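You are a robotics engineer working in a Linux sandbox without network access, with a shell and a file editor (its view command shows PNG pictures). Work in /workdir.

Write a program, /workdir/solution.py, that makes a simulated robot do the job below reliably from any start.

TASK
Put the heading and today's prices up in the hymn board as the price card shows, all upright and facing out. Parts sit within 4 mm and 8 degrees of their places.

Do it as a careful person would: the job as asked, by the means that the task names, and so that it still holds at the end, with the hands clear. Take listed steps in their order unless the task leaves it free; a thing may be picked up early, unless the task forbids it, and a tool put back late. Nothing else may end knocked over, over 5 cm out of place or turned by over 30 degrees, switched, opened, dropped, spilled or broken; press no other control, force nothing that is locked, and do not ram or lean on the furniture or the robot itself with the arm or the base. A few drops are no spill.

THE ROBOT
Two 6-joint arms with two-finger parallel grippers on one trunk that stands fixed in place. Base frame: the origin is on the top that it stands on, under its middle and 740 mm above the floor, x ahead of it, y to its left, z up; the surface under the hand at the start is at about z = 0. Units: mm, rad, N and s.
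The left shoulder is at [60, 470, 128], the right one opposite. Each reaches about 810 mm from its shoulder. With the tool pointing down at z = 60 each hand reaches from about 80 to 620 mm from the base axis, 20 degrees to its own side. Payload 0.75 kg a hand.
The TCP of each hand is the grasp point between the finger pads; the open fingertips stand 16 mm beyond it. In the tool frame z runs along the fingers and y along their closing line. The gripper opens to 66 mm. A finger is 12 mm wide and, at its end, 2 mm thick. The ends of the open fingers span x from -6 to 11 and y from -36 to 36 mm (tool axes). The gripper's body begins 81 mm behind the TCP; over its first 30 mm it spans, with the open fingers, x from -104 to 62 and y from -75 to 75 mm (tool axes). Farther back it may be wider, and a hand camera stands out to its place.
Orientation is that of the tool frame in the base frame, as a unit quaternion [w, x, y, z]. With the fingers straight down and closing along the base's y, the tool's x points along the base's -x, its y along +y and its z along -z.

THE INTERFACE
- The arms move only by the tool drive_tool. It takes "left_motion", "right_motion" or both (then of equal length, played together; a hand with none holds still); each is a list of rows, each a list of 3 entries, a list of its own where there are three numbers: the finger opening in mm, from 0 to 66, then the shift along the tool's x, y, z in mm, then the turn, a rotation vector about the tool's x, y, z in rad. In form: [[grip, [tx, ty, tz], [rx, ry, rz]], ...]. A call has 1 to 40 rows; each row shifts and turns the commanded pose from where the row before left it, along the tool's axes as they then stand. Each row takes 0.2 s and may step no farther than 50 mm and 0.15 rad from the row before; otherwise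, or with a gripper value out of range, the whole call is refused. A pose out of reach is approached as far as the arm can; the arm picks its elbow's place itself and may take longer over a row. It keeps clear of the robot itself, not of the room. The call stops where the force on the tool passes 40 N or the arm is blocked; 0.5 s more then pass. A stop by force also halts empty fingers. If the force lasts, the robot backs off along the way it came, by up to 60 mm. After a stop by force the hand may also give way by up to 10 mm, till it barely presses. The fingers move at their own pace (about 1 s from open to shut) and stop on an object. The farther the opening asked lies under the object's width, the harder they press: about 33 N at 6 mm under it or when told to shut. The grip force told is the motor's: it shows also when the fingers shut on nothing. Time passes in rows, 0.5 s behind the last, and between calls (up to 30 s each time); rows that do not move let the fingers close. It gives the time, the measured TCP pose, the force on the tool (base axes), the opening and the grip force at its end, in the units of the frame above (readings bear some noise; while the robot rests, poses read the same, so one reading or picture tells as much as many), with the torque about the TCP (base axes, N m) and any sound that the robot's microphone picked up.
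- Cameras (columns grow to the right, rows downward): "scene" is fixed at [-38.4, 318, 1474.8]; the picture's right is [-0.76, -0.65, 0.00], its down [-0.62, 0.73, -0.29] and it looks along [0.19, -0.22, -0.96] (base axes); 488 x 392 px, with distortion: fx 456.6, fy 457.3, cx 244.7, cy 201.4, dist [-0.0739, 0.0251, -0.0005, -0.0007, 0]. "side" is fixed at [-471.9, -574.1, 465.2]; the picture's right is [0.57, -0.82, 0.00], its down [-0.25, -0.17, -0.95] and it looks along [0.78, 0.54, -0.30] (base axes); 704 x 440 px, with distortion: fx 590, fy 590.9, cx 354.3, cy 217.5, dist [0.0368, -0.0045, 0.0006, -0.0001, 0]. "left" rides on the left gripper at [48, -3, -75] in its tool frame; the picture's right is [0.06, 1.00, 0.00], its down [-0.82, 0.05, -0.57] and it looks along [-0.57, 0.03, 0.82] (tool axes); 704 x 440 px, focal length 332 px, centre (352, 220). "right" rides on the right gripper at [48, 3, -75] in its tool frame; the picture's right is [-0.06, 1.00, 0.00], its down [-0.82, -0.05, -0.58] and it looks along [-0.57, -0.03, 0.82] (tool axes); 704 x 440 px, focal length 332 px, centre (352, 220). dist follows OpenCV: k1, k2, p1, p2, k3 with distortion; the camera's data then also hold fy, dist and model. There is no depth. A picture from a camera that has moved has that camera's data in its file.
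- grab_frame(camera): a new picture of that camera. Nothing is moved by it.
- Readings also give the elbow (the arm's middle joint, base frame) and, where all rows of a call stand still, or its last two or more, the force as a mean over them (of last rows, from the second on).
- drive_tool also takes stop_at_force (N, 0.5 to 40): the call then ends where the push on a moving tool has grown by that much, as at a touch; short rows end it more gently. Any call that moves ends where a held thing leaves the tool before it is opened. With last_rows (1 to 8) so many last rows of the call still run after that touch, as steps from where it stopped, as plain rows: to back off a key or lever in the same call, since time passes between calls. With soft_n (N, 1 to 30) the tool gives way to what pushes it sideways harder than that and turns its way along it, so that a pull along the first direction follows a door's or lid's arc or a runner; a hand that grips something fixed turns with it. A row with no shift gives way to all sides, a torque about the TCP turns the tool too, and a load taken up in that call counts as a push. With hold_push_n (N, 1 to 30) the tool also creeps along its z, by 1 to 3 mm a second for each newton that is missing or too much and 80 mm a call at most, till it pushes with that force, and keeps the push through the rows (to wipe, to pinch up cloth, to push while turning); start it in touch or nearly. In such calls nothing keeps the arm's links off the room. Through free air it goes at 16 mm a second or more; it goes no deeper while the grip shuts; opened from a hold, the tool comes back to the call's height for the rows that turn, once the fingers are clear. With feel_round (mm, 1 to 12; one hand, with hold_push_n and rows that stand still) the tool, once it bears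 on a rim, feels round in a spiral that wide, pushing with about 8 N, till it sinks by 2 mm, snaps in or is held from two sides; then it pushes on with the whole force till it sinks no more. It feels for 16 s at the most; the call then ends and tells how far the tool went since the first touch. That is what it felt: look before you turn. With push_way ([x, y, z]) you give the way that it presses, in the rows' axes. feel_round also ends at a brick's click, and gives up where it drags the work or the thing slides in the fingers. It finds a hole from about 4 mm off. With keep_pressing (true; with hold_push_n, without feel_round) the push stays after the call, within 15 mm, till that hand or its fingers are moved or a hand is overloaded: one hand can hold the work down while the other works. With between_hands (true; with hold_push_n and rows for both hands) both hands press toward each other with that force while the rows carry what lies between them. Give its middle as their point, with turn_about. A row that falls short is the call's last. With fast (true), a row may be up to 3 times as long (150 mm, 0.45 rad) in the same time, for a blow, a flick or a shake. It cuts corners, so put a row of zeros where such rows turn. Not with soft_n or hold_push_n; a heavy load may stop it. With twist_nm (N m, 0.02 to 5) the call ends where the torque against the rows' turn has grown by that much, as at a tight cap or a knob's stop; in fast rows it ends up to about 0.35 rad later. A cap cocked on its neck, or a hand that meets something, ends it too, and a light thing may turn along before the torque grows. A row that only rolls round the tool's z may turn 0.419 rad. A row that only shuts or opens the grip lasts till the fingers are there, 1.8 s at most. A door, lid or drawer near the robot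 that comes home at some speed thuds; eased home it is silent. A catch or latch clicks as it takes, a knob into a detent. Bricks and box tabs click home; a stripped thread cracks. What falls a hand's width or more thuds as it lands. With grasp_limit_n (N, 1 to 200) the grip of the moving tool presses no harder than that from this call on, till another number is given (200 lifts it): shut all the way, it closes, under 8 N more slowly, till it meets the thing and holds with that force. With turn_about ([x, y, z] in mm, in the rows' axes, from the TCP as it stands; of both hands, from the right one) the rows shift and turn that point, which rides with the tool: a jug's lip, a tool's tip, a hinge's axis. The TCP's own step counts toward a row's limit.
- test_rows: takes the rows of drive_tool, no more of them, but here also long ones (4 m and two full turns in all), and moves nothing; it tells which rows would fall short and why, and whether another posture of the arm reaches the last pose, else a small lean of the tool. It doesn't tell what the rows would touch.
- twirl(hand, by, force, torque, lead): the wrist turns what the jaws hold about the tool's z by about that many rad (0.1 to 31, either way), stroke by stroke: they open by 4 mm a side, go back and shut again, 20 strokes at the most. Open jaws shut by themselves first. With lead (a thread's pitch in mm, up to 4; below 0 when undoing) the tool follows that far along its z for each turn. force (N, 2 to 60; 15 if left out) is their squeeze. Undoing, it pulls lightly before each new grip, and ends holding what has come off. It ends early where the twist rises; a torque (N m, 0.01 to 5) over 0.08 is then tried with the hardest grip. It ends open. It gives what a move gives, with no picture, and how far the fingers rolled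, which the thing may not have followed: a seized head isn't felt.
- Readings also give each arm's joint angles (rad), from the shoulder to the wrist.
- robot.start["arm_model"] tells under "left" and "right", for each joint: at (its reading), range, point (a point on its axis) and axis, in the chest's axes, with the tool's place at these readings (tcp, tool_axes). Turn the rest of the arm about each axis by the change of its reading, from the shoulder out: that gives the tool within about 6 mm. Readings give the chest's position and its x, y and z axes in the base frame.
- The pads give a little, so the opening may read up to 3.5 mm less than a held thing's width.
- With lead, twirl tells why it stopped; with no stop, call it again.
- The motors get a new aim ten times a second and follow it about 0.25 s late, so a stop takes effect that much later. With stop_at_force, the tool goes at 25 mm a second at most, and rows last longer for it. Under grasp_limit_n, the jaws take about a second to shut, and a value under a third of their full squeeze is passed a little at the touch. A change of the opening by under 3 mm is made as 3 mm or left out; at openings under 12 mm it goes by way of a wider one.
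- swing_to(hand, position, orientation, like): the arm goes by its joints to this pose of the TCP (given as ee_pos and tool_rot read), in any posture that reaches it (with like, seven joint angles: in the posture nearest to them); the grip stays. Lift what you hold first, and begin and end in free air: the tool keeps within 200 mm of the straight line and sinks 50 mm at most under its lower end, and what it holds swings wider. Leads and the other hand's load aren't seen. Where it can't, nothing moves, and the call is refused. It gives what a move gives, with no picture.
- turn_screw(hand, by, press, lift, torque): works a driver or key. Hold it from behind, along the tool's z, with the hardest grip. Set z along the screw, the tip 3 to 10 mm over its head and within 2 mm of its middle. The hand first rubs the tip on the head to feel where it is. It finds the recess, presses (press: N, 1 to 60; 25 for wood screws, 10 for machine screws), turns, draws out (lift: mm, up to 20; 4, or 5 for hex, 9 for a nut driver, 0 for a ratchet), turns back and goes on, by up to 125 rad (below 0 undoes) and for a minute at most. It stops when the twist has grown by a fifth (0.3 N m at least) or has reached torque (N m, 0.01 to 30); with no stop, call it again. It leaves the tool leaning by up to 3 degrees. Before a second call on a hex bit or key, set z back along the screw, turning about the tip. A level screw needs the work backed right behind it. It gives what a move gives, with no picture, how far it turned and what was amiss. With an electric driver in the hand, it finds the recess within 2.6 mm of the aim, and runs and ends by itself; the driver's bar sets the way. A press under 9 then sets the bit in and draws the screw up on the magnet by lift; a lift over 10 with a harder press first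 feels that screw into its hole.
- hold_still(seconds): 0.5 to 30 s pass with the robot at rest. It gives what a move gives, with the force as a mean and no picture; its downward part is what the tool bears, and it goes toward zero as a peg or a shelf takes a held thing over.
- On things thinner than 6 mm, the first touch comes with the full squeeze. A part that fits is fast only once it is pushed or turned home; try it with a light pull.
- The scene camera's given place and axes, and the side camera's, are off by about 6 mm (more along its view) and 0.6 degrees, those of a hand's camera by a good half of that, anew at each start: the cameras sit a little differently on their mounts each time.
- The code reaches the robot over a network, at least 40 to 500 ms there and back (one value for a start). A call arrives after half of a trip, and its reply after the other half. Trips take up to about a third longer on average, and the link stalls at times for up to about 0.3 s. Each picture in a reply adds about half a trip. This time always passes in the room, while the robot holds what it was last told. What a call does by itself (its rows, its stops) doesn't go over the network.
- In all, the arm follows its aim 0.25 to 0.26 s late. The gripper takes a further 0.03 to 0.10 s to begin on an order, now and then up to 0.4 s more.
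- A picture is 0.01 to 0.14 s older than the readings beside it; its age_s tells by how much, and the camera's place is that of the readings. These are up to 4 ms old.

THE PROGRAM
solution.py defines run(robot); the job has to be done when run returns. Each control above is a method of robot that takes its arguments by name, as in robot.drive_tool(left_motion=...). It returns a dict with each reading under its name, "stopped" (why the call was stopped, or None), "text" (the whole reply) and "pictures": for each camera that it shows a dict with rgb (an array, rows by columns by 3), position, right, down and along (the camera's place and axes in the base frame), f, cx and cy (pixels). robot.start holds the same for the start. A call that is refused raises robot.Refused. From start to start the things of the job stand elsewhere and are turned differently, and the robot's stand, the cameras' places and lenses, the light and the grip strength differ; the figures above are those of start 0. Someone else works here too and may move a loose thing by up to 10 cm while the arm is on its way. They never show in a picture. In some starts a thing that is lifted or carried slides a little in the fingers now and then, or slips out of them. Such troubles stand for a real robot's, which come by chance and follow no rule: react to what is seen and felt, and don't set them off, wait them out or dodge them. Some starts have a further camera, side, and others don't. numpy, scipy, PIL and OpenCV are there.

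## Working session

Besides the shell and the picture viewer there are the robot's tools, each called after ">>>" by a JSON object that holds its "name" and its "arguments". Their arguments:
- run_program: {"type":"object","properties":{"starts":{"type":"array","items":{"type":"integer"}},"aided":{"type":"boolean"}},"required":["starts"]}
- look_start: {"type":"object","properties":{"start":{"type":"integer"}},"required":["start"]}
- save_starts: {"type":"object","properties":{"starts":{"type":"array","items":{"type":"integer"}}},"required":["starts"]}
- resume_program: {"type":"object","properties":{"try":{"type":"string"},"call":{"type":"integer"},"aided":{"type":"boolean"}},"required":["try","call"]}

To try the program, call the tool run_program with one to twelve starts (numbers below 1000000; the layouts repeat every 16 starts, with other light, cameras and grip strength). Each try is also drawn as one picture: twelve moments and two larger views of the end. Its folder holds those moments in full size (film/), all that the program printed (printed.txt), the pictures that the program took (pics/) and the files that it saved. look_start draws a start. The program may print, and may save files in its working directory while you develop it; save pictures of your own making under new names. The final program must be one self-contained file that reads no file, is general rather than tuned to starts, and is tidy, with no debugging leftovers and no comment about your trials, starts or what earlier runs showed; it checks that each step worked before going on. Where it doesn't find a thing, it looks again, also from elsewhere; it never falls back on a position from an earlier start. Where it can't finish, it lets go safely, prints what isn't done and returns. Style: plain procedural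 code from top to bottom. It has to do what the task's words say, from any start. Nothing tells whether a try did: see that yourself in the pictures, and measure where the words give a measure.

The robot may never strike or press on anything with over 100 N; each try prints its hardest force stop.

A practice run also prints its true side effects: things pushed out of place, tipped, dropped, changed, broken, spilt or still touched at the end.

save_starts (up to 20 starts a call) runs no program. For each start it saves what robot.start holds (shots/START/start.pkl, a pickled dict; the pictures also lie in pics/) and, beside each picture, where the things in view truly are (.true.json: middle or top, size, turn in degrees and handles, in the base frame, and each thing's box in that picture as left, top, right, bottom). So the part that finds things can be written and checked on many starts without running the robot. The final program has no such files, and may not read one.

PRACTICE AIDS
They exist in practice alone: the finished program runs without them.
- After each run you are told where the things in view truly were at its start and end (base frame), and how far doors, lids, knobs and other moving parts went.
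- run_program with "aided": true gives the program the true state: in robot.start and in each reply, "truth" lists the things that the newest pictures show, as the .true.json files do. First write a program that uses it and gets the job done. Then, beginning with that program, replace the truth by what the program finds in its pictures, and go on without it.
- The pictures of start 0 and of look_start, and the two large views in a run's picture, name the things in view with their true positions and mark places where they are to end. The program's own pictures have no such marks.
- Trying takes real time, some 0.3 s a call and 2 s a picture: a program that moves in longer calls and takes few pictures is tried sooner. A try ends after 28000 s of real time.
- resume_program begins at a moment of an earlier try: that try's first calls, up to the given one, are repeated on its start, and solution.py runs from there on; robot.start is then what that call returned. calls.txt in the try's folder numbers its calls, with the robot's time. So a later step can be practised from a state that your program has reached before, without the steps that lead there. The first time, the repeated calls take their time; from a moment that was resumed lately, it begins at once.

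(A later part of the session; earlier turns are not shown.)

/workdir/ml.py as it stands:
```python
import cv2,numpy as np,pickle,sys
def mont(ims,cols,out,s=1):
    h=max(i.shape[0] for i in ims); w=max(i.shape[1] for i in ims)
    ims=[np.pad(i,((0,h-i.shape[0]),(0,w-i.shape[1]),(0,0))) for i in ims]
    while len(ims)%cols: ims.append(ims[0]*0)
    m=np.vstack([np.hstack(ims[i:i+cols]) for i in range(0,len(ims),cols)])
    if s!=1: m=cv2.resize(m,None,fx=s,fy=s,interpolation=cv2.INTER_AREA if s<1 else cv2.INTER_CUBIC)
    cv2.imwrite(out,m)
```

```bash
cd /workdir && cat src/4_reading.py src/5_survey.py
```

```text
# ---------------------------------------------------------------- reading the card and the plates

def writing(shot, camera, points, hidden_by=()):
    """The light writing on a dark face, given as a grid of points: its picture and its outline. None where it doesn't show."""
    pixels = project(shot.picture, camera, points)
    eye = camera[:3, 3]
    covered = first_hit(hidden_by, eye, points.reshape(-1, 3) - eye).reshape(points.shape[:2]) < 1
    if (sample(shot.free, pixels) < 0.9).mean() + covered.mean() > 0.04:
        return None
    grey = np.where(covered, 0, sample(blur(shot.picture["rgb"].mean(2), 0.6), pixels))
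    dark, light = np.percentile(grey, [35, 98])
    ink = np.clip((grey - dark) / max(light - dark, 12) * 1.6 - 0.3, 0, 1)
    _, labels, stats, _ = cv2.connectedComponentsWithStats(np.uint8(ink > 0.4))
    strokes = np.uint8(np.isin(labels, 1 + np.flatnonzero(stats[1:, cv2.CC_STAT_HEIGHT] > 0.15 * len(ink))))
    if strokes.mean() < 0.02:
        return None
    lines = []
    for contour in cv2.findContours(strokes, cv2.RETR_LIST, cv2.CHAIN_APPROX_NONE)[0]:
        corners = points[contour[::5, 0, 1], contour[::5, 0, 0]]
        lines += [line(a, b, np.cross([0, 1, 0], b - a), weight=0.3) for a, b in zip(corners, corners[1:])]
    left, top, width, height = cv2.boundingRect(strokes)
    return SimpleNamespace(ink=ink[top:top + height, left:left + width], lines=lines)


def face_writing(rack, slot, arm, shot):
    half, top = {"tile": (17, 62), "slat": (58.5, 58), "heading": (78, 54)}[slot.kind]
    points = np.stack(np.broadcast_arrays(np.arange(-half, half, 0.5), -THICKNESS / 2, np.arange(top, 16, -0.5)[:, None]), -1)
    to_plate = inv(slot.frame)
    return writing(shot, to_plate @ camera_in(rack, arm, shot, arm.state), points,
                   [moved(body, to_plate) for body in plates_in(rack, slot)])


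def cell_writing(card, row, column, arm, shot):
    (left, right), (low, high) = CARD_COLUMNS[column], CARD_ROWS[row]
    points = on_card(np.arange(left + 4, right - 4, 0.5), np.arange(high - 3, low + 3, -0.5)[:, None])
    return writing(shot, camera_in(card, arm, shot, arm.state), points)


def unlikeness(one, other, width):
    """How much two writings differ, with their columns free to stretch a little."""
    columns = []
    for ink in (one.ink, other.ink):
        image = blur(cv2.resize(np.float32(ink), (width, 20), interpolation=cv2.INTER_AREA), 1.0)
        columns.append((image - image.mean()).T / image.std())
    cost = ((columns[0][:, None] - columns[1][None]) ** 2).mean(2)
    total = np.full((width + 1, width + 1), np.inf)
    total[0, 0] = 0
    for i in range(width):
        for j in range(max(0, i - width // 12), min(width, i + width // 12 + 1)):
            total[i + 1, j + 1] = cost[i, j] + min(total[i, j], total[i, j + 1] + 0.2, total[i + 1, j] + 0.2)
    return total[-1, -1] / width


def mismatch(source, slot):
    """Under 1 where the plate in a rack's slot shows what the card wants for a slot of the board."""
    if source.kind != slot.kind or source.writing is None:
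        return 10.0
    if slot.kind == "heading":
        return 0.0
    width, limit = (96, 0.85) if slot.kind == "slat" else (18, 0.4)
    return unlikeness(slot.wanted, source.writing, width) / limit


# ---------------------------------------------------------------- looking round

def hand_turn(azimuth, tilt):
    """A hand pointing down, its camera on the front side of a thing or turned from there, leaning back by tilt."""
    down = pose_from([0, 0, 0], np.c_[[0, -1, 0], [-1, 0, 0], [0, 0, -1]])
    return pose(turn=[0, 0, np.radians(azimuth)]) @ down @ pose(turn=[0, -np.radians(tilt), 0])


def view_pose(arm, frame, azimuth, elevation, distance):
    """The tool's pose at which its camera sees a frame's origin above the fingertips."""
    aim = arm.lens[:3, 3] + distance * np.array([-np.sin(np.radians(17)), 0, np.cos(np.radians(17))])
    return frame @ hand_turn(azimuth, 73 - elevation) @ pose(-aim)


def park(job, arm, outside=False):
    """Take an arm out of the way, beside its shoulder. It first rises from what it is close to."""
    if clearance(obstacles(job, arm), carried_points(arm), tool_pose(arm)) < 7:
        glide(job, arm, [pose([0, 0, 30]) @ tool_pose(arm)], 3, False)
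    (x, y, z), azimuth = ((20, 700, 330), -80) if outside else ((15, 235, 290), 80)
    travel(job, arm, pose([x, arm.side * y, z]) @ hand_turn(90 + arm.side * azimuth, 12))


def find_things(job):
    """Clear the scene camera's view and find all things in it."""
    for arm in job.arms:
        swing(job, arm, joints_for(arm, pose([0, 0, 35]) @ arm.read, arm.joints)[0])
    look_round(job, afresh=True)
    missing = [thing.name for thing in job.things]
    for outside in (False, True, False):
        for arm in job.arms:
            park(job, arm, outside)
        found = look_round(job, afresh=True)
        missing = [name for name in missing if name not in found]
        if not missing:
            return
    raise Trouble("the scene camera doesn't show the " + " or the ".join(missing))


def look_from(job, arm, frame, views, skip=0):
    """A shot from the first of these views of a frame that the arm can go to; after failures, from a later one."""
    room, points = obstacles(job, arm), carried_points(arm)
    targets = [view_pose(arm, frame, *view) for view in views]
    targets = [target for target in targets if clearance(room, points, target) > 25 and joints_for(arm, target)[1]]
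    skip = 2 * (skip + job.failures)
    for target in targets[skip:] + targets[:skip]:
        with suppress(NoWay):
            travel(job, arm, target, [25])
            return take_shot(job, arm)
    raise NoWay(f"the {arm.hand} arm has no way to a good view")


def learn_arm(job, arm):
    """Calibrate an arm and its camera on the board."""
    frame = thing_pose(job.board, arm.state) @ pose([-arm.side * 70, -20, 90])
    shots = []
    for azimuth, elevations in ((90, (58, 50, 42)), (55, (55, 48, 40)), (75, (42, 35)), (105, (50, 42)), (35, (55, 45))):
        with suppress(NoWay):
            shots.append(look_from(job, arm, frame, grid([-arm.side * azimuth], elevations, [300, 270, 240, 330])))
        if len(shots) >= 3 and calibrate_camera(arm, shots):
            break
    else:
        raise Trouble(f"the {arm.hand} camera doesn't show the fingers")
    if job.board.name in look_round(job):
        raise Trouble("the board has been moved")
    if sum(track(job.board, arm, shot, 60) for shot in shots) < 2:
        raise Trouble(f"the {arm.hand} camera doesn't show the board")


FACE_VIEWS = sorted(grid([0, -20, 20, -40, 40, -55, 55], [52, 60, 68, 75], [210, 260]).tolist(),
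                    key=lambda view: view[2] / np.cos(np.radians(view[0])) / np.cos(np.radians(view[1])))
WATCH_VIEWS = sorted(grid([25, 35, 45, 55, 65], [25, 35, 45, 55], [300, 340]).tolist(),
                     key=lambda view: view[2] ** 2 / np.cos(np.radians(view[0])) / np.cos(np.radians(view[1])) ** 2)
CARD_VIEWS = grid([0, 20, -20, 40, -40], [50, 60, 40, 68], [280, 320, 240])


def locate(job, arm, thing, shot):
    """Follow a thing in a shot, with a search round its place where that is needed."""
    if thing.name not in arm.seen:
        found = thing.name not in look_round(job) and track(thing, arm, shot, 60)
    else:
        found = track(thing, arm, shot) or (thing.name not in look_round(job) and track(thing, arm, shot, 20))
    if not found:
        raise Trouble(f"the {thing.name} isn't where it was")


def sight(job, arm, thing):
    """Look at a thing from afar, unless the arm's camera has seen it where it stands."""
    if thing.name not in arm.seen:
        frame = thing_pose(thing, arm.state) @ pose([0, 0, 90 if thing is job.board else 40])
        views = grid(-arm.side * np.array([60, 30, 90, 0]), [55, 65, 45], [290, 250, 210])
        locate(job, arm, thing, look_from(job, arm, frame, views))


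def read_rack(job, arm, rack):
    """Look at the faces of the plates in a rack, row by row from the back."""
    for slot in rack.slots:
        slot.writing = None
    for slot in sorted(rack.slots, key=lambda slot: (-slot.frame[1, 3], abs(slot.frame[0, 3]))):
        for attempt in range(4):
            if slot.writing is not None:
                break
            frame = thing_pose(rack, arm.state) @ slot.frame @ pose([0, 0, 38])
            shot = look_from(job, arm, frame, FACE_VIEWS, attempt)
            locate(job, arm, rack, shot)
            for other in rack.slots:
                if other.writing is None and other.frame[1, 3] == slot.frame[1, 3]:
                    other.writing = face_writing(rack, other, arm, shot)


def read_card(job, arm):
    """Note with each of the board's price slots what the card shows for it."""
    for row, (low, high) in enumerate(CARD_ROWS):
        slots = job.board.slots[3 * row:3 * row + 3]
        for attempt in range(4):
            frame = thing_pose(job.card, arm.state) @ pose(on_card(-15, (low + high) / 2 + 20))
            shot = look_from(job, arm, frame, CARD_VIEWS, attempt)
            locate(job, arm, job.card, shot)
            for column, slot in enumerate(slots):
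                slot.wanted = cell_writing(job.card, row, column, arm, shot)
            if all(slot.wanted is not None for slot in slots):
                break
        else:
            raise Trouble("the price card can't be read")


def choose_plates(job, arm, rack):
    """Pairs of a plate in the rack and its slot in the board, from the lowest row up."""
    if job.failures:
        read_card(job, job.arms[1])
    read_rack(job, arm, rack)
    kinds = {source.kind for source in rack.slots}
    slots = [slot for slot in job.board.slots if slot.kind in kinds]
    cost = np.array([[mismatch(source, slot) for source in rack.slots] for slot in slots])
    pairs = [(rack.slots[j], slots[i]) for i, j in zip(*linear_sum_assignment(cost)) if cost[i, j] < 1]
    if len(pairs) < len(slots) and job.failures < RETRIES:
        raise Trouble(f"the {rack.name} doesn't show all that the card asks for")
    return pairs
```

```bash
cd /workdir && cat src/6_task.py
```

```text
# ---------------------------------------------------------------- taking and placing plates

def slot_pose(arm, thing, slot, up=0.0):
    return thing_pose(thing, arm.state) @ slot.frame @ pose([0, 0, up])


def over_slot(arm, thing, slot, up, along=0.0, back=0.0, tipped=False):
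    """A plate's pose with its lower corner on the camera's side so far from the end of a slot's mouth."""
    corner = np.array([-arm.side * PLATE_SIZE[slot.kind][0] / 2, 0, 0])
    tip = -arm.side * tipped * np.radians(TIP[slot.kind])
    return slot_pose(arm, thing, slot, SLOT_DEPTH) @ pose(corner + [-arm.side * along, back, up], [0, tip, 0]) @ pose(-corner)


def grasp_of(arm, kind, tilt):
    """The tool's pose on a plate that it holds by the top edge."""
    return pose([0, 0, PLATE_SIZE[kind][1] - (18 if kind == "heading" else 12)]) @ hand_turn(-arm.side * 90, tilt)


def choose_grasp(job, arm, rack, source, slot):
    """The grasp whose lean leaves room and keeps the elbow bent, both at the rack and at the board."""
    room, points = obstacles(job, arm, source), hand_points(AJAR)
    plates = [slot_pose(arm, rack, source, up) for up in (-2, 35, 70)]
    plates += [slot_pose(arm, job.board, slot, up) for up in (-2, 40)]
    plates += [over_slot(arm, job.board, slot, up, tipped=True) for up in (-8, 18)]
    best, most = None, -np.inf
    for tilt in range(-15, 50, 5):
        grasp = grasp_of(arm, source.kind, tilt)
        postures = [joints_for(arm, plate @ grasp) for plate in plates]
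        space = min(clearance(room, points, plate @ grasp) for plate in plates)
        stretch = max(0, 1.0 - min(joints[2] for joints, _ in postures))
        worth = min(space, 9) + min(space, 14) / 4 - 15 * stretch - abs(tilt - 3) / 15
        if space > 2 and all(reached for _, reached in postures) and worth > most:
            best, most = grasp, worth
    if best is None:
        raise Trouble("it is out of reach")
    return best


def settle(job, arm, target, points, tolerance):
    """Close in on a pose till these points of the tool are near enough to their places."""
    for _ in range(6):
        glide(job, arm, [target])
        miss = (apply(tool_pose(arm), points) - apply(target, points)) * [1, 1, 0.4]
        miss = np.linalg.norm(miss, axis=1).max()
        if miss < tolerance:
            break
    if miss > 4 * tolerance:
        raise Trouble(f"the {arm.hand} hand doesn't get to its place")


def pick(job, arm, rack, source, slot):
    """Take a plate out of the rack, held so that it can go into a slot of the board."""
    look_round(job)
    sight(job, arm, job.board)
    sight(job, arm, rack)
    grasp = choose_grasp(job, arm, rack, source, slot)
    travel(job, arm, slot_pose(arm, rack, source, 62) @ grasp)
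    if not track(rack, arm, take_shot(job, arm)):
        frame = slot_pose(arm, rack, source, 30)
        locate(job, arm, rack, look_from(job, arm, frame, grid([0, -30, 30, -60, 60], [60, 70], [220, 260])))
        travel(job, arm, slot_pose(arm, rack, source, 62) @ grasp)
    set_grip(job, arm, AJAR)
    glide(job, arm, [slot_pose(arm, rack, source, 35) @ grasp])
    settle(job, arm, slot_pose(arm, rack, source) @ grasp, np.zeros((1, 3)), 1.0)
    track(rack, arm, take_shot(job, arm))
    set_grip(job, arm, 0)
    if not 1.5 < arm.opening < 9:
        set_grip(job, arm, AJAR)
        glide(job, arm, [pose([0, 0, 45]) @ tool_pose(arm)])
        raise Trouble("the fingers didn't get it")
    shift = difference(grasp, inv(slot_pose(arm, rack, source)) @ tool_pose(arm))
    arm.held, arm.in_hand = source.kind, inv(grasp @ pose(shift[:3] * [1, 0, 1], shift[3:] * [0, 1, 0]))
    source.filled = False
    glide(job, arm, [pose([0, 0, up]) @ tool_pose(arm) for up in (18, 40)], 5, False)


def lower_corners(arm):
    half = PLATE_SIZE[arm.held][0] / 2
    return apply(arm.in_hand, [[-arm.side * half, 0, 0], [arm.side * half, 0, 0]])


def tool_in_board(job, arm):
    return inv(thing_pose(job.board, arm.state)) @ tool_pose(arm)


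def watch_slot(job, watcher, slot):
    """Set the free hand's camera on a slot of the board."""
    sight(job, watcher, job.board)
    views = [(-watcher.side * azimuth, elevation, distance) for azimuth, elevation, distance in WATCH_VIEWS]
    locate(job, watcher, job.board, look_from(job, watcher, slot_pose(watcher, job.board, slot, 55), views))


def watch_plate(job, arm, slot, expected):
    """Where the other hand's camera sees the plate for a slot, in the board's frame, or None."""
    watcher = other_arm(job, arm)
    shot = take_shot(job, watcher)
    camera = camera_in(job.board, watcher, shot, watcher.state)
    for part in hand_parts(arm.opening):
        shot = masked(shot, camera, apply(tool_in_board(job, arm), part))
    track(job.board, watcher, masked(shot, camera, apply(expected, PLATES[slot.kind].points)))
    return find_plate(slot.writing.lines, shot, camera_in(job.board, watcher, shot, watcher.state), expected,
                      job.board.solids + plates_in(job.board, slot))


def watch_held(job, arm, slot):
    """Find where the held plate is, and so how it lies in the fingers."""
    plate = watch_plate(job, arm, slot, tool_in_board(job, arm) @ arm.in_hand)
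    if plate is None:
        raise Trouble("the other hand's camera doesn't show the plate")
    arm.in_hand = inv(tool_in_board(job, arm)) @ plate
    return plate


def is_seated(slot, plate):
    if plate is None:
        return False
    off = difference(slot.frame, plate)
    return abs(off[0]) < 3.5 and abs(off[2]) < 3 and abs(off[4]) < np.radians(3.5)


def lower_in(job, arm, thing, slot, back):
    """Dip a corner of the held plate into a slot, draw it to the slot's end, right it and press it home."""
    settle(job, arm, over_slot(arm, thing, slot, 4, -5, back, True) @ inv(arm.in_hand), lower_corners(arm), 0.8)
    for up, along, tipped in ((-7, -5, True), (-7, 2, True), (-8, 2, False),
                              (-SLOT_DEPTH - 3, 0, False), (-SLOT_DEPTH, 0, False)):
        glide(job, arm, [over_slot(arm, thing, slot, up, along, back, tipped) @ inv(arm.in_hand)], 2, False)


def insert(job, arm, slot, back):
    """Try to seat the held plate in a slot of the board, aiming so far behind its middle."""
    travel(job, arm, over_slot(arm, job.board, slot, 32, 0, -8) @ inv(arm.in_hand))
    locate(job, arm, job.board, take_shot(job, arm))
    watch_held(job, arm, slot)
    glide(job, arm, [over_slot(arm, job.board, slot, 12, -5, back, True) @ inv(arm.in_hand)])
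    locate(job, arm, job.board, take_shot(job, arm))
    lower_in(job, arm, job.board, slot, back)
    if is_seated(slot, watch_held(job, arm, slot)):
        return True
    glide(job, arm, [pose([0, 0, 25]) @ tool_pose(arm)], 3, False)
    return False


def let_go(job, arm):
    arm.held = None
    set_grip(job, arm, AJAR)
    glide(job, arm, [pose([0, 0, 45]) @ tool_pose(arm)])
    set_grip(job, arm, WIDE)


def place(job, arm, slot):
    """Seat the held plate in a slot of the board."""
    look_round(job)
    sight(job, arm, job.board)
    watch_slot(job, other_arm(job, arm), slot)
    if not any(insert(job, arm, slot, back) for back in (0, 0, 1.2, -1.2)):
        raise Trouble("the plate doesn't go into its slot")
    slot.filled = True


def put_back(job, arm, rack, source):
    """Stand the held plate where it came from."""
    sight(job, arm, rack)
    travel(job, arm, over_slot(arm, rack, source, 32) @ inv(arm.in_hand))
    track(rack, arm, take_shot(job, arm))
    lower_in(job, arm, rack, source, 0)
    source.filled = True


def set_down(job, arm):
    """Leave a plate that can go nowhere else on the table, under the parked hand."""
    height = apply(tool_pose(arm), lower_corners(arm))[:, 2].min()
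    glide(job, arm, [pose([0, 0, 2 - height]) @ tool_pose(arm)], free=False)
    let_go(job, arm)


def look_into(job, arm, thing, slot):
    """The pose of a slot's plate where a look shows it in that slot, else None."""
    slot.filled = True
    sight(job, arm, thing)
    for attempt in range(2):
        shot = look_from(job, arm, slot_pose(arm, thing, slot, 38), FACE_VIEWS, attempt)
        camera = camera_in(thing, arm, shot, arm.state)
        locate(job, arm, thing, masked(shot, camera, apply(slot.frame, PLATES[slot.kind].points)))
        plate = find_plate(slot.writing.lines, shot, camera_in(thing, arm, shot, arm.state), slot.frame,
                           thing.solids + plates_in(thing, slot))
        if plate is not None:
            return plate
    slot.filled = False
    return None


# ---------------------------------------------------------------- the job

def regroup(job, arm):
    """Draw back and look at everything afresh."""
    look_round(job)
    for each in (other_arm(job, arm), arm):
        park(job, each, outside=job.failures == 2)
        if not each.held:
            set_grip(job, each, WIDE)
        each.seen.clear()
        each.covariance += np.diag(np.r_[np.multiply(JOINT_ERRORS, 0.3), np.zeros(3), np.tile([12, 12, 0.04], 4)] ** 2)
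    look_round(job, afresh=True)


def persist(step, job, arm, *arguments):
    """Do a step, with a fresh look after each failure."""
    for failures in range(RETRIES + 1):
        job.failures = failures
        try:
            if failures:
                regroup(job, arm)
            return step(job, arm, *arguments)
        except Astray:
            raise
        except (Trouble, job.robot.Refused) as trouble:
            print(f"{step.__name__}: {trouble}")
    raise Trouble(f"{step.__name__} failed again and again")


def put_up(job, arm, rack, source, slot):
    """Bring a plate into its slot of the board. Where that goes wrong, see where it is and take it anew."""
    slot.writing = source.writing
    for _ in range(3):
        try:
            persist(pick, job, arm, rack, source, slot)
            persist(place, job, arm, slot)
            let_go(job, arm)
            if is_seated(slot, watch_plate(job, arm, slot, slot.frame)):
                return True
        except Trouble as trouble:
            print(trouble)
        if arm.held:
            persist(put_back, job, arm, rack, source)
            let_go(job, arm)
        persist(regroup, job, arm)
        if is_seated(slot, persist(look_into, job, arm, job.board, slot)):
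            return True
        if slot.filled:
            rack, source = job.board, slot
        elif persist(look_into, job, arm, rack, source) is None:
            break
    return False


def fill_board(job):
    """The digits first, then the slats, and last the heading, which would stand in the hands' way."""
    left, right = job.arms
    find_things(job)
    persist(learn_arm, job, left)
    park(job, left)
    persist(learn_arm, job, right)
    persist(read_card, job, right)
    for arm, rack in ((right, job.tiles), (left, job.slats)):
        park(job, other_arm(job, arm))
        for source, slot in persist(choose_plates, job, arm, rack):
            slot.done = put_up(job, arm, rack, source, slot)


def run(robot):
    job = new_job(robot)
    try:
        fill_board(job)
    except (Trouble, robot.Refused) as trouble:
        print(trouble)
    for arm in job.arms:
        with suppress(Trouble, robot.Refused):
            park(job, arm)
            if arm.held:
                set_down(job, arm)
    missing = [name for name, slot in zip(SLOT_NAMES, job.board.slots) if not slot.done]
    print("Not done: " + ", ".join(missing) if missing else "The heading and all prices are up.")
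```

```bash
cd /workdir && cat dev.py && cat mk.sh && cat lib.py && cat rep2.py && ls runs/021_start155 runs/021_start155/film && tail -60 runs/021_start155/dev.txt
```

```text
# ================= development hooks
import pickle as _pickle, time as _time, traceback as _tb
np.set_printoptions(linewidth=200, suppress=True, precision=1)
_LOG = []
_FITS = []
_OUT = open('dev.txt', 'w')
def _p(*a):
    print(*a, file=_OUT, flush=True)
def _snap(job):
    import copy
    return copy.deepcopy({k: v for k, v in vars(job).items() if k != 'robot'})
def _wrap(name, after, before=None):
    inner = globals()[name]
    def outer(*a, **k):
        memo = before(*a, **k) if before else None
        r = inner(*a, **k)
        after(r, memo, *a, **k)
        return r
    globals()[name] = outer
_wrap('fit_edges', lambda r, m, *a, **k: _FITS.append(r))
def _tb4(thing, arm, shot, span=0):
    _FITS.clear()
    return camera_in(thing, arm, shot, arm.state) @ inv(eye_pose(arm, arm.state)), _snap(_JOB[0])
def _taf(r, m, thing, arm, shot, span=0):
    f = max(_FITS, key=lambda e: e.count * e.share ** 3)
    after = camera_in(thing, arm, shot, arm.state) @ inv(eye_pose(arm, arm.state))
    job = _JOB[0]
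    ok, enc = cv2.imencode('.png', shot.picture['rgb'])
    _p('  track#%d' % len(_LOG), arm.hand, thing.name, span, r, 'share %.2f n %d sur %.1f' % (f.share, f.count, getattr(f, 'surprise', -1)), 'at', after[:3, 3], 'jump', after[:3, 3] - m[0][:3, 3], np.degrees(turn_of(after[:3, :3] @ m[0][:3, :3].T)))
    if arm.held: _p('   ', _truth_rel(job, arm))
    _LOG.append(dict(before=m[1], state=arm.state.copy(), thing=[t.name for t in job.things].index(thing.name), arm=int(arm.side < 0), png=enc, picture={k: v for k, v in shot.picture.items() if k != 'rgb'}, joints=shot.joints, opening=getattr(shot, 'opening', arm.opening), ok=r, truth=_TRUTH.get('now')))
_wrap('track', _taf, _tb4)
_wrap('calibrate_camera', lambda r, m, arm, shots: _p('calib', arm.hand, r, arm.eye[:3, 3] - arm.lens[:3, 3], len(shots), '%.2f' % _FITS[-1].share, arm.lens[:3, 3]))
_SC = []
_wrap('scan', lambda r, m, *a: _SC.append(r[0]))
_wrap('find_in_scene', lambda r, m, thing, p, f, anywhere: (r is not None or _SC[-1] > _SC[-2] + .03) and _p('scene', thing.name, None if r is None else r * [1, 1, 57.3], '%.2f %.2f' % tuple(_SC[-2:]), 'call', _CALLS[0]))
_SEEN = {}
def _watch(T):
    for t in T:
        if t['name'] in ('hymn board', 'number rack', 'slat rack', 'price card'):
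            o = _SEEN.get(t['name'], t)
            if np.linalg.norm(np.subtract(o['centre'], t['centre'])) > 8: _p('MOVED', t['name'], o['centre'], o['yaw'], t['centre'], t['yaw'], 'call', _CALLS[0])
            _SEEN[t['name']] = t
_print = print
def print(*a, **k):
    _print(*a, **k)
    if 'file' not in k: _print('PRINT', *a, file=_OUT, flush=True)
def _daf(r, m, job, arm, path, free=True):
    _p('    drive', arm.hand, len(path), 'miss mm', forward(arm, arm.joints)[:3, 3] - forward(arm, path[-1])[:3, 3], 'mrad', 1000 * (arm.joints - path[-1]), 'way', arm.way.astype(int), 'F', _FORCE.get(arm.hand), 'op', arm.opening, 'call', _CALLS[0])
_wrap('drive', _daf)
_wrap('swing', lambda r, m, job, arm, j: _p('    swing', arm.hand, 'moved', arm.read[:3, 3] - m, 'mrad', 1000 * (arm.joints - j), 'way', arm.way.astype(int)), lambda job, arm, j: arm.read[:3, 3].copy())
_wrap('route', lambda r, m, job, arm, *a, **k: _p('    route', r is not None, '%.1fs' % (_time.process_time() - m)) if r is None or _time.process_time() - m > 1.5 else 0, lambda *a, **k: _time.process_time())
_wrap('choose_grasp', lambda r, m, job, arm, rack, source, slot: _p('== PLATE', source.kind, source.frame[:2, 3], '->', slot.frame[:3, 3], 'tilt %.0f' % np.degrees(np.arccos(-r[2, 2])), 'call', _CALLS[0]))
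def _truth_rel(job, arm):
    T = _TRUTH.get('now') or []
    b = [t for t in T if t['name'] == 'hymn board']
    if b: _TRUTH['board'] = b[0]
    b = _TRUTH.get('board')
    if not b or not arm.held: return ''
    B = pose([*b['centre'][:2], 0], [0, 0, np.radians(b['yaw'])])
    est = inv(thing_pose(job.board, arm.state)) @ tool_pose(arm) @ arm.in_hand @ pose([0, 0, PLATE_SIZE[arm.held][1] / 2])
    c = [(np.linalg.norm(apply(inv(B), t['centre']) - est[:3, 3]), k) for k, t in enumerate(T)]
    d, k = min(c)
    return 'HELD %s true-est %s yaw %.0f tilt %s' % (T[k]['name'], apply(inv(B), T[k]['centre']) - est[:3, 3], T[k]['yaw'] - b['yaw'] - np.degrees(turn_of(est[:3, :3])[2]), T[k].get('tilt')) if d < 25 else 'HELD not seen'
def note(what, job, arm, slot):
    c = apply(inv(slot_pose(arm, job.board, slot)) @ tool_pose(arm), lower_corners(arm)) - [[-arm.side * PLATE_SIZE[arm.held][0] / 2, 0, SLOT_DEPTH], [arm.side * PLATE_SIZE[arm.held][0] / 2, 0, SLOT_DEPTH]]
    _p('   NOTE', what, c[0], c[1], 'F', thing_pose(job.board, arm.state)[:3, :3].T @ _FORCE[arm.hand])
def _fh4(*a):
    _FITS.clear()
    return _snap(_JOB[0])
def _true_plate(expected, kind):
    T = _TRUTH.get('now') or []
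    b = [t for t in T if t['name'] == 'hymn board']
    if b: _TRUTH['board'] = b[0]
    b = _TRUTH.get('board')
    if not b: return ''
    B = pose([*b['centre'][:2], 0], [0, 0, np.radians(b['yaw'])])
    est = apply(expected, [0, 0, PLATE_SIZE[kind][1] / 2])
    d, k = min((np.linalg.norm(apply(inv(B), t['centre']) - est), k) for k, t in enumerate(T))
    return '%s true-est %s tilt %s/%.1f' % (T[k]['name'], apply(inv(B), T[k]['centre']) - est, T[k].get('tilt'), np.degrees(np.arccos(expected[2, 2]))) if d < 30 else 'not seen'
_KIND = [None]
_wrap('watch_plate', lambda *a: 0, lambda job, arm, slot, e: _KIND.__setitem__(0, slot.kind))
def _fhaf(r, m, lines, shot, camera, expected, others):
    kind = _KIND[0]
    f = max(_FITS, key=lambda e: e.count * e.share ** 2); job = _JOB[0]
    ok, enc = cv2.imencode('.png', shot.picture['rgb'])
    _p('  plate#%d' % len(_LOG), r is not None, 'share %.2f n %d' % (f.share, f.count), f.change[[0, 2]], '%.1f' % np.degrees(f.change[4]), _true_plate(expected if r is None else r, kind))
    _LOG.append(dict(before=m, thing=-1, kind=kind, lines=lines, camera=camera, expected=expected, others=others, found=r, free=cv2.imencode('.png', np.uint8(shot.free))[1], png=enc, picture={k: v for k, v in shot.picture.items() if k != 'rgb'}, truth=_TRUTH.get('now')))
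_wrap('find_plate', _fhaf, _fh4)
_CALLS = [0]
_FORCE = {}
_STEP = [None, None, 0]
_wrap('lower_in', lambda *a: _STEP.__setitem__(0, None), lambda job, arm, thing, slot, back: _STEP.__setitem__(slice(0, 3), [thing, slot, 0]))
def _gaf(r, m, job, arm, targets, step=10, free=True):
    if _STEP[0] is job.board and step == 2 and arm.held:
        note(['corner', 'end', 'upright', 'down', 'relax'][_STEP[2]], job, arm, _STEP[1]); _STEP[2] += 1
_wrap('glide', _gaf)
_wrap('linear_sum_assignment', lambda r, m, cost: _p('MATCH', ' '.join('%d:%.2f/%.2f' % (j, cost[i, j], min(c for k, c in enumerate(cost[i]) if k != j and (len(cost) < 6 or {k, j} != {0, 7}))) for i, j in zip(*r))))
_wrap('look_into', lambda r, m, job, arm, thing, slot: _p('PRINT look_into', thing.name, None if r is None else difference(slot.frame, r)), lambda job, arm, thing, slot: _KIND.__setitem__(0, slot.kind))
_JOB = []
_wrap('new_job', lambda r, m, *a: _JOB.append(r))
_TRUTH = {}
class _Robot:
    def __init__(self, robot):
        self._r = robot; self.start = robot.start; self.Refused = robot.Refused
    def __getattr__(self, name):
        def call(**k):
            _CALLS[0] += 1
            r = getattr(self._r, name)(**k)
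            extra = [l for l in r.get('text', '').split('\n') if not l.startswith(('left', 'right', 'time_s', 'chest', 'truth', 'head'))]
            if r.get('stopped') or (extra and name != 'grab_frame'): _p('    !!', name, _CALLS[0], r.get('stopped'), extra)
            _FORCE.update({h: np.array(r[h + '_wrist_force']) for h in ('left', 'right') if h + '_wrist_force' in r})
            t = r.get('truth')
            if t: _TRUTH['now'] = t['things'] if isinstance(t, dict) else t; _watch(_TRUTH['now'])
            return r
        return call
_run = run
def run(robot):
    try:
        _run(_Robot(robot))
    except Exception:
        _p(_tb.format_exc()); print(_tb.format_exc()[-200:])
    _p('cpu', _time.process_time())
    _pickle.dump(_LOG, open('log.pkl', 'wb'))
cd /workdir; cat src/[0-9]*.py > solution.py; [ "$1" = final ] || cat dev.py >> solution.py; python -c "import solution"
import glob as _g
exec(''.join(open(f).read() for f in sorted(_g.glob('/workdir/src/[0-9]*.py'))))
import pickle,json,time
from ml import mont
np.set_printoptions(linewidth=200,suppress=True,precision=2)
def things(i):
    T={}
    for f in _g.glob(f'/workdir/shots/{i}/pics/*.true.json'):
        for t in json.load(open(f))['things']: T[t['name']]=t
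    return T
def truth_places(T):
    f=lambda t:np.array([*t['centre'][:2],np.radians(t['yaw'])])
    o=[f(T['hymn board']),f(T['doughnut slat']),f(T['number zero tile'])]
    if 'price card' in T: c=f(T['price card']); c[:2]+=(rot([0,0,c[2]])@[0,-96.5,0])[:2]; o.append(c)
    return o
def overlay(job,thing,arm,shot,s=1):
    im=cv2.resize(shot.picture['rgb'][:,:,::-1],None,fx=s,fy=s,interpolation=cv2.INTER_CUBIC).copy()
    e=thing_edges(thing,arm,shot,camera_in(thing,arm,shot,arm.state)); off,f=edge_offsets(shot.red,e,2)
    for x,o,ok,sg in zip(e.pixels,off,f,e.signed): cv2.circle(im,tuple(int(v) for v in((x+.5)*s-.5)*16),14,((0,255,0) if sg else (255,255,0)) if ok and abs(o)<1.5 else (0,0,255),-1,cv2.LINE_AA,4)
    return im
def load(run):
    return pickle.load(open(f'/workdir/runs/{run}/log.pkl','rb'))
def restore(l):
    import copy
    job=SimpleNamespace(**copy.deepcopy(l['before'])); arm=job.arms[l['arm']]; th=job.things[l['thing']]
    p=dict(l['picture'],rgb=cv2.imdecode(l['png'],1))
    arm.joints=l['joints']; return job,th,arm,new_shot(arm,p)
def show(run,ks,cols=2,out='/workdir/v/m.png',s=1):
    L=load(run); ims=[]
    for k in ks:
        job,th,arm,shot=restore(L[k]); arm.state=L[k]['state']; im=overlay(job,th,arm,shot); cv2.putText(im,str(k),(5,430),0,.7,(255,255,255),2); ims.append(im)
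    mont(ims,cols,out,s)
def held_img(l,in_hand=None,x0=250,x1=450,s=1.4):
    job,th,arm,shot=restore(l)
    im=cv2.resize(np.uint8(255*(shot.picture['rgb'][:,:,::-1]/255)**.6),None,fx=s,fy=s)
    cam=inv(l['in_hand'] if in_hand is None else in_hand)@eye_pose(arm,arm.state)
    e=edge_points(shot.picture,cam,silhouette(PLATES[arm.held],cam[:3,3],1)); e=only(e,sample(shot.free,e.pixels)>.9); off,f=edge_offsets(shot.red,e,2)
    for x,o,ok in zip(e.pixels,off,f): cv2.circle(im,tuple(int(v) for v in((x+.5)*s-.5)*16),20,(0,255,0) if ok and abs(o)<1.5 else (0,0,255),-1,cv2.LINE_AA,4)
    return im[:,int(x0*s):int(x1*s)].copy()
def plate_shot(l):
    job=SimpleNamespace(**l['before']); p=dict(l['picture'],rgb=cv2.imdecode(l['png'],1))
    shot=new_shot(job.arms[0],p); shot.free=cv2.imdecode(l['free'],0).astype(float); return job,shot
def plate_img(l,found=None,s=3,label=''):
    job,shot=plate_shot(l); P=found if found is not None else l['found'] if l['found'] is not None else l['expected']
    cam=inv(P)@l['camera']; tp=inv(P)
    e=visible_edges(shot,cam,l['lines'],[moved(b,tp) for b in l['others']],[])
    im=np.uint8(255*(shot.picture['rgb'][:,:,::-1]/255)**.7); im[...,0]=np.where(shot.free<.5,np.minimum(255,im[...,0].astype(int)+40),im[...,0])
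    im=cv2.resize(im,None,fx=s,fy=s,interpolation=cv2.INTER_CUBIC)
    off,f=edge_offsets(shot.red,e,2) if len(e.pixels) else ([],[])
    for x,o,ok in zip(e.pixels,off,f): cv2.circle(im,tuple(int(v) for v in((x+.5)*s-.5)*16),24,(0,255,0) if ok and abs(o)<1.5 else (0,0,255),-1,cv2.LINE_AA,4)
    c=project(shot.picture,cam,[0,0,35])*s; w={'tile':52,'slat':104,'heading':104}[l['kind']]*s; h=62*s
    im=cv2.getRectSubPix(im,(2*w,2*h),(float(c[0]),float(c[1])))
    cv2.putText(im,label,(4,18),0,.6,(255,255,0),2); return im
def plates(run,ks=None,s=2,W=1880,out='/workdir/v/m.png'):
    L=load(run); ims=[plate_img(l,s=s,label='%d%s'%(k,'' if l['found'] is not None else ' X')) for k,l in enumerate(L) if l['thing']<0 and (ks is None or k in ks)]
    rows=[[]]
    for im in ims:
        if sum(i.shape[1] for i in rows[-1])+im.shape[1]>W: rows.append([])
        rows[-1].append(im)
    cv2.imwrite(out,np.vstack([np.pad(np.hstack(r),((0,0),(0,W-sum(i.shape[1] for i in r)),(0,0))) for r in rows]))
import sys,re,glob,numpy as np
def num(s): return np.array([float(x) for x in re.findall(r'-?\d+\.?\d*',s)])
for d in sorted(glob.glob('runs/%s*'%sys.argv[1])):
    out=[]; n=0; slides=[]; C=[]; D=[]
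    for l in open(d+'/dev.txt'):
        l=l.strip()
        if l.startswith('== PLATE'): n+=1; first=True; ins=0
        elif l.startswith('plate#'):
            m=re.match(r'plate#(\d+) (\w+) share (\S+) n (\d+) \[(.*?)\] (\S+) (.*)',l)
            e=re.search(r'true-est \[(.*?)\]',l); e=num(e[1]) if e else np.zeros(3); c=num(m[5])
            if first and (abs(c).max()>2.5 or abs(float(m[6]))>3): slides.append('%.0f,%.0f,%.0f°'%(c[0],c[1],float(m[6])))
            first=False
            if m[2]!='True' or float(m[3])<.8 or abs(e).max()>2: out.append('p%d #%s %s %s n%s e%s'%(n,m[1],m[2],m[3],m[4],e))
        elif l.startswith('NOTE'):
            w=l.split()[1]; v=num(l)
            if w=='corner': C.append(v[:3]); ins+=1
            if w=='down':
                D.append(v[8])
                if ins>1 or max(v[2],v[5])>-11: out.append('p%d ins%d C%s D%s'%(n,ins,C[-1],v[[1,2,5,8]]))
        elif 'all prices are up' in l: pass
        elif l.startswith('seated'):
            if 'False' in l: out.append('p%d NOT SEATED'%n)
        elif 'head pan' not in l and l.startswith(('PRINT','MOVED','!!','Traceback','calib left False','calib right False')) or (l.startswith('track') and ' False ' in l) or (l.startswith('scene') and 'None' not in l and num(l)[-1]>30):
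            out.append('p%d '%n+l[:100])
    C=np.array(C).reshape(-1,3)
    print('##',d[5:],n,'slides',slides,'Cv %.1f Cz %.0f..%.0f F%.0f'%(abs(C[:,1]).max(),C[:,2].min(),C[:,2].max(),max(D)) if len(D) else '')
    for o in out[:int(sys.argv[2]) if len(sys.argv)>2 else 12]: print('   ',o)
runs/021_start155:
calls.txt
dev.txt
film
film.png
log.pkl
pics
printed.txt
solution.py

runs/021_start155/film:
00_0s.png
01_66s.png
02_109s.png
03_193s.png
04_335s.png
05_448s.png
06_521s.png
07_628s.png
08_708s.png
09_756s.png
10_768s.png
11_818s.png
    swing right moved [ 0.1 -0.3 -0.1] mrad [-0.3 -4.3 -2.1  3.6  5.1 -0.1] way [-1 -1  1  1 -1 -1]
  track#118 right hymn board 0 True share 0.99 n 398 sur 1.1 at [ 82.7 -92.6 337.4] jump [ 0.2 -0.7  0.4] [-0.1  0.1  0. ]
    !! drive_tool 410 stopped in row 6 (left hand): the held thing left the tool; the commanded pose is now the measured one ['stopped in row 6 (left hand): the held thing left the tool; the commanded pose is now the measured one']
    swing left moved [0.4 0.  0. ] mrad [ 0.5  0.3 -0.8 -1.2 -1.3  0.5] way [0 0 0 0 0 0]
PRINT it slipped out of the fingers
    drive right 16 miss mm [-3.4  3.2 -0.8] mrad [11.  15.  -8.4  0.5 -1.  13. ] way [ 1 -1  1  1  1 -1] F [-1.3  3.6  2.9] op 66.0 call 413
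    swing right moved [ 1.2 -2.9  1.3] mrad [ 6.3  7.9 -8.4  3.1  8.8 -3. ] way [ 1 -1  1  1  1 -1]
    drive left 34 miss mm [ 1.   2.5 -1.6] mrad [-4.4 -7.5  9.6  3.2  0.9 -9.9] way [ 1 -1  1 -1  1  1] F [ 1.1 -4.1  3.4] op 0.0 call 416
    swing left moved [-0.3  0.1 -0.1] mrad [-2.5 -7.6 10.1  2.3  0.8 -5.2] way [ 1 -1  1 -1  1  1]
    drive left 15 miss mm [-2.7 -1.2 -0.9] mrad [10.  -2.4  6.3 -5.7 -5.   5.3] way [-1  1 -1 -1 -1  1] F [-3.2  5.  -3.8] op 66.0 call 420
    swing left moved [2.6 0.7 1.9] mrad [ 3.2 -2.5  1.2 -5.  -4.8  4.5] way [-1  1 -1 -1 -1  1]
  track#119 left hymn board 60 True share 0.99 n 794 sur 0.5 at [-87.4 -45.9 273.4] jump [-0.6  0.2  1.2] [ 0.4 -0.1 -0. ]
    drive left 15 miss mm [-1.2  1.3  1.6] mrad [-1.6 -3.1 -2.8  6.4  6.7 -7.2] way [ 1  1 -1 -1  1  1] F [-5.2  9.2 -6.7] op 66.0 call 424
    swing left moved [ 0.1 -0.5  0.6] mrad [-1.5 -0.2 -9.3  6.8  9.3 -4. ] way [ 1  1 -1 -1  1  1]
  track#120 left hymn board 0 True share 1.00 n 194 sur 1.0 at [-23.9  20.  321.8] jump [ 0.6 -0.2  0.7] [ 0.  -0.2 -0.2]
  plate#121 False share 0.31 n 44 [-17.2 -15.3] -0.9 not seen
    drive left 3 miss mm [-3.   1.2  3. ] mrad [  3.1  -1.9 -10.2   3.2  13.   -7.9] way [ 1  1 -1 -1  1  1] F [-3.  10.1 -8.2] op 66.0 call 427
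    swing left moved [ 0.1 -0.8 -0.2] mrad [ 4.  -1.7 -8.9  2.8  9.2 -6.4] way [ 1  1 -1 -1  1  1]
  track#122 left hymn board 0 True share 1.00 n 258 sur 0.6 at [-35.3 -10.4 361.2] jump [-0.2  0.2  0.1] [-0.  0.  0.]
  plate#123 False share 0.31 n 45 [ 21.6 -15.6] -1.4 not seen
PRINT look_into hymn board None
    drive left 41 miss mm [-0.8 -0.4 -1.1] mrad [ 0.2 -0.2  3.9  0.6  0.5 -4.4] way [-1 -1  1  1 -1 -1] F [ 4.3 -0.3  2.3] op 66.0 call 431
    swing left moved [-0.1  0.1 -0.3] mrad [-0.4 -0.4  5.   0.7 -0.3 -5.1] way [-1 -1  1  1 -1 -1]
  track#124 left slat rack 60 True share 0.73 n 143 sur 4.3 at [-86.5 -54.5 226.4] jump [ 0.3 -7.8  6.5] [ 2.1 -0.5  0.1]
    drive left 20 miss mm [-0.1 -0.3 -2.4] mrad [ 0.1  3.2  5.6  0.7 -8.3 -8.1] way [ 1  1  1 -1 -1  1] F [0.5 0.8 4. ] op 66.0 call 435
    swing left moved [-0.2  0.  -0.2] mrad [ 0.   3.8  5.2  1.5 -6.7 -8.6] way [ 1  1  1 -1 -1  1]
  track#125 left slat rack 0 False share 0.00 n 0 sur 0.0 at [ -3.6  41.2 154.1] jump [0. 0. 0.] [0. 0. 0.]
  track#126 left slat rack 20 False share 0.00 n 0 sur 0.0 at [ -3.6  41.2 154.1] jump [0. 0. 0.] [0. 0. 0.]
PRINT outer: the slat rack isn't where it was
    drive right 1 miss mm [-1.7  1.8 -0.9] mrad [ 4.3 12.3 -6.8  1.7  4.3  0.6] way [-1  1 -1 -1 -1  1] F [ 0.5 -3.  -4.3] op 66.0 call 440
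    swing right moved [0.1 0.  0.1] mrad [ 4.1 10.5 -5.5  1.4  2.   0.4] way [-1  1 -1 -1 -1  1]
    drive left 25 miss mm [-0.3  0.3  1.9] mrad [-3.7 -1.6 -5.1  6.4  3.1 -0.4] way [ 1 -1 -1  1  1 -1] F [ 0.  -0.3 -2.9] op 66.0 call 443
    swing left moved [-0.3  0.1  0.9] mrad [-2.4 -1.1 -8.5  6.5  6.  -2.2] way [ 1 -1 -1  1  1 -1]
    drive left 33 miss mm [ 0.3 -0.8 -1. ] mrad [ 4.5  3.9 -0.  -1.4 -2.1  5.5] way [-1  1  1  1 -1 -1] F [ 0.8 -1.7  3.4] op 66.0 call 447
    swing left moved [-1.  -0.1 -0.7] mrad [ 5.7  4.1  1.9 -2.6 -0.2  7.1] way [-1  1  1  1 -1 -1]
  track#127 left slat rack 60 False share 0.56 n 80 sur 1.4 at [-46.5 -23.5 154. ] jump [0. 0. 0.] [0. 0. 0.]
PRINT outer: the slat rack isn't where it was
    drive right 59 miss mm [ 0.3 -3.8 -5.1] mrad [-3.4 15.9  4.6  9.  -4.7 -6.9] way [-1  1 -1  1  1 -1] F [ 1.4 -1.  -2.1] op 66.0 call 453
    swing right moved [-0.2  0.3  2.5] mrad [-3.  15.1 -3.   7.2 -0.5 -1.3] way [-1  1 -1  1  1 -1]
    drive left 33 miss mm [-0.3 -0.3 -0. ] mrad [ -4.9  -1.1   0.8   3.9  -0.8 -11.5] way [-1 -1 -1 -1  1  1] F [ 0.3 -0.7 -3. ] op 66.0 call 456
    swing left moved [-0.6 -0.8  0.6] mrad [-6.7 -3.4  0.5  2.4  0.3 -8.2] way [-1 -1 -1 -1  1  1]
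    drive left 34 miss mm [-2.8 -1.  -1. ] mrad [ 6.4 -6.1  7.9 -1.1  1.4  8. ] way [ 1  1  1  1 -1 -1] F [ 0.8 -1.   3.3] op 66.0 call 460
    swing left moved [ 0.9  0.  -1.7] mrad [ 3.6  0.2  8.5  1.8 -1.7  3.5] way [ 1  1  1  1 -1 -1]
  track#128 left slat rack 60 False share 0.67 n 131 sur 1.5 at [-42.7 -22.5 196.7] jump [0. 0. 0.] [0. 0. 0.]
PRINT outer: the slat rack isn't where it was
    drive right 59 miss mm [-0.   0.5  0.5] mrad [-3.3 -1.1 -0.4  3.7 -3.1  1.8] way [ 1 -1  1 -1 -1  1] F [0.8 3.8 2.2] op 66.0 call 466
    swing right moved [ 0.   0.  -0.1] mrad [-3.3 -1.2  0.   3.7 -3.5  1.8] way [ 1 -1  1 -1 -1  1]
    drive left 29 miss mm [-0.   1.7  1.3] mrad [ 0.9 -4.5 -1.3  0.8  5.8 -2.2] way [ 1 -1 -1 -1  1  1] F [ 0.8 -0.8 -2.9] op 66.0 call 469
    swing left moved [-0.2 -0.2  0.6] mrad [ 2.  -5.2 -2.5  0.2  4.9 -1.2] way [ 1 -1 -1 -1  1  1]
    drive left 42 miss mm [-0.6  0.6 -1.3] mrad [ -5.4   1.6   3.8   1.9  -0.7 -10.3] way [-1  1  1  1 -1 -1] F [ 0.3 -0.5  2.6] op 66.0 call 474
    swing left moved [ 0.1 -0.2 -0.2] mrad [-4.4  1.8  4.4  2.1 -1.7 -9.7] way [-1  1  1  1 -1 -1]
  track#129 left slat rack 60 False share 0.62 n 129 sur 1.2 at [-113.6  -61.4  199.9] jump [0. 0. 0.] [0. 0. 0.]
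PRINT outer: the slat rack isn't where it was
PRINT outer failed again and again
    drive left 42 miss mm [0.6 1.6 1.1] mrad [ 1.9 -3.5 -1.3 -3.5  6.7 -1.6] way [ 1 -1 -1 -1  1  1] F [ 1.1 -0.4 -4. ] op 66.0 call 479
    swing left moved [0.  0.  0.2] mrad [ 1.9 -3.4 -2.1 -3.5  7.3 -1.7] way [ 1 -1 -1 -1  1  1]
    drive right 1 miss mm [-0.8  1.4 -0.9] mrad [-0.8  9.5 -4.7  3.8  3.3 -1.3] way [-1  1 -1 -1 -1 -1] F [ 0.7 -3.6 -3.6] op 66.0 call 481
    swing right moved [0.  0.2 0. ] mrad [-0.9 10.1 -5.1  3.8  3.1 -1.5] way [-1  1 -1 -1 -1 -1]
PRINT Not done: the heading
cpu 72.192562943
```

```bash
cd /workdir && sed -n 395,420p runs/021_start155/calls.txt | cut -c1-260; cat runs/021_start155/printed.txt | tail -20; grep -n "in_hand\|slid\|watch" runs/021_start155/dev.txt | cut -c1-200 | head -80
```

```text
395 628.0 s grab_frame
396 635.4 s drive_tool
397 636.3 s swing_to
398 636.5 s grab_frame
399 638.0 s drive_tool
400 639.5 s drive_tool
401 641.1 s drive_tool
402 641.3 s grab_frame
403 642.7 s drive_tool
404 643.7 s drive_tool
405 646.4 s drive_tool
406 646.6 s grab_frame
407 649.3 s drive_tool
408 650.2 s swing_to
409 650.3 s grab_frame
410 653.8 s drive_tool
411 654.6 s swing_to
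412 654.8 s grab_frame
413 659.8 s drive_tool
414 660.6 s swing_to
415 661.5 s drive_tool
416 669.3 s drive_tool
417 670.1 s swing_to
418 671.8 s drive_tool
419 671.9 s grab_frame
420 676.6 s drive_tool
it slipped out of the fingers
outer: the slat rack isn't where it was
outer: the slat rack isn't where it was
outer: the slat rack isn't where it was
outer: the slat rack isn't where it was
outer failed again and again
Not done: the heading
```

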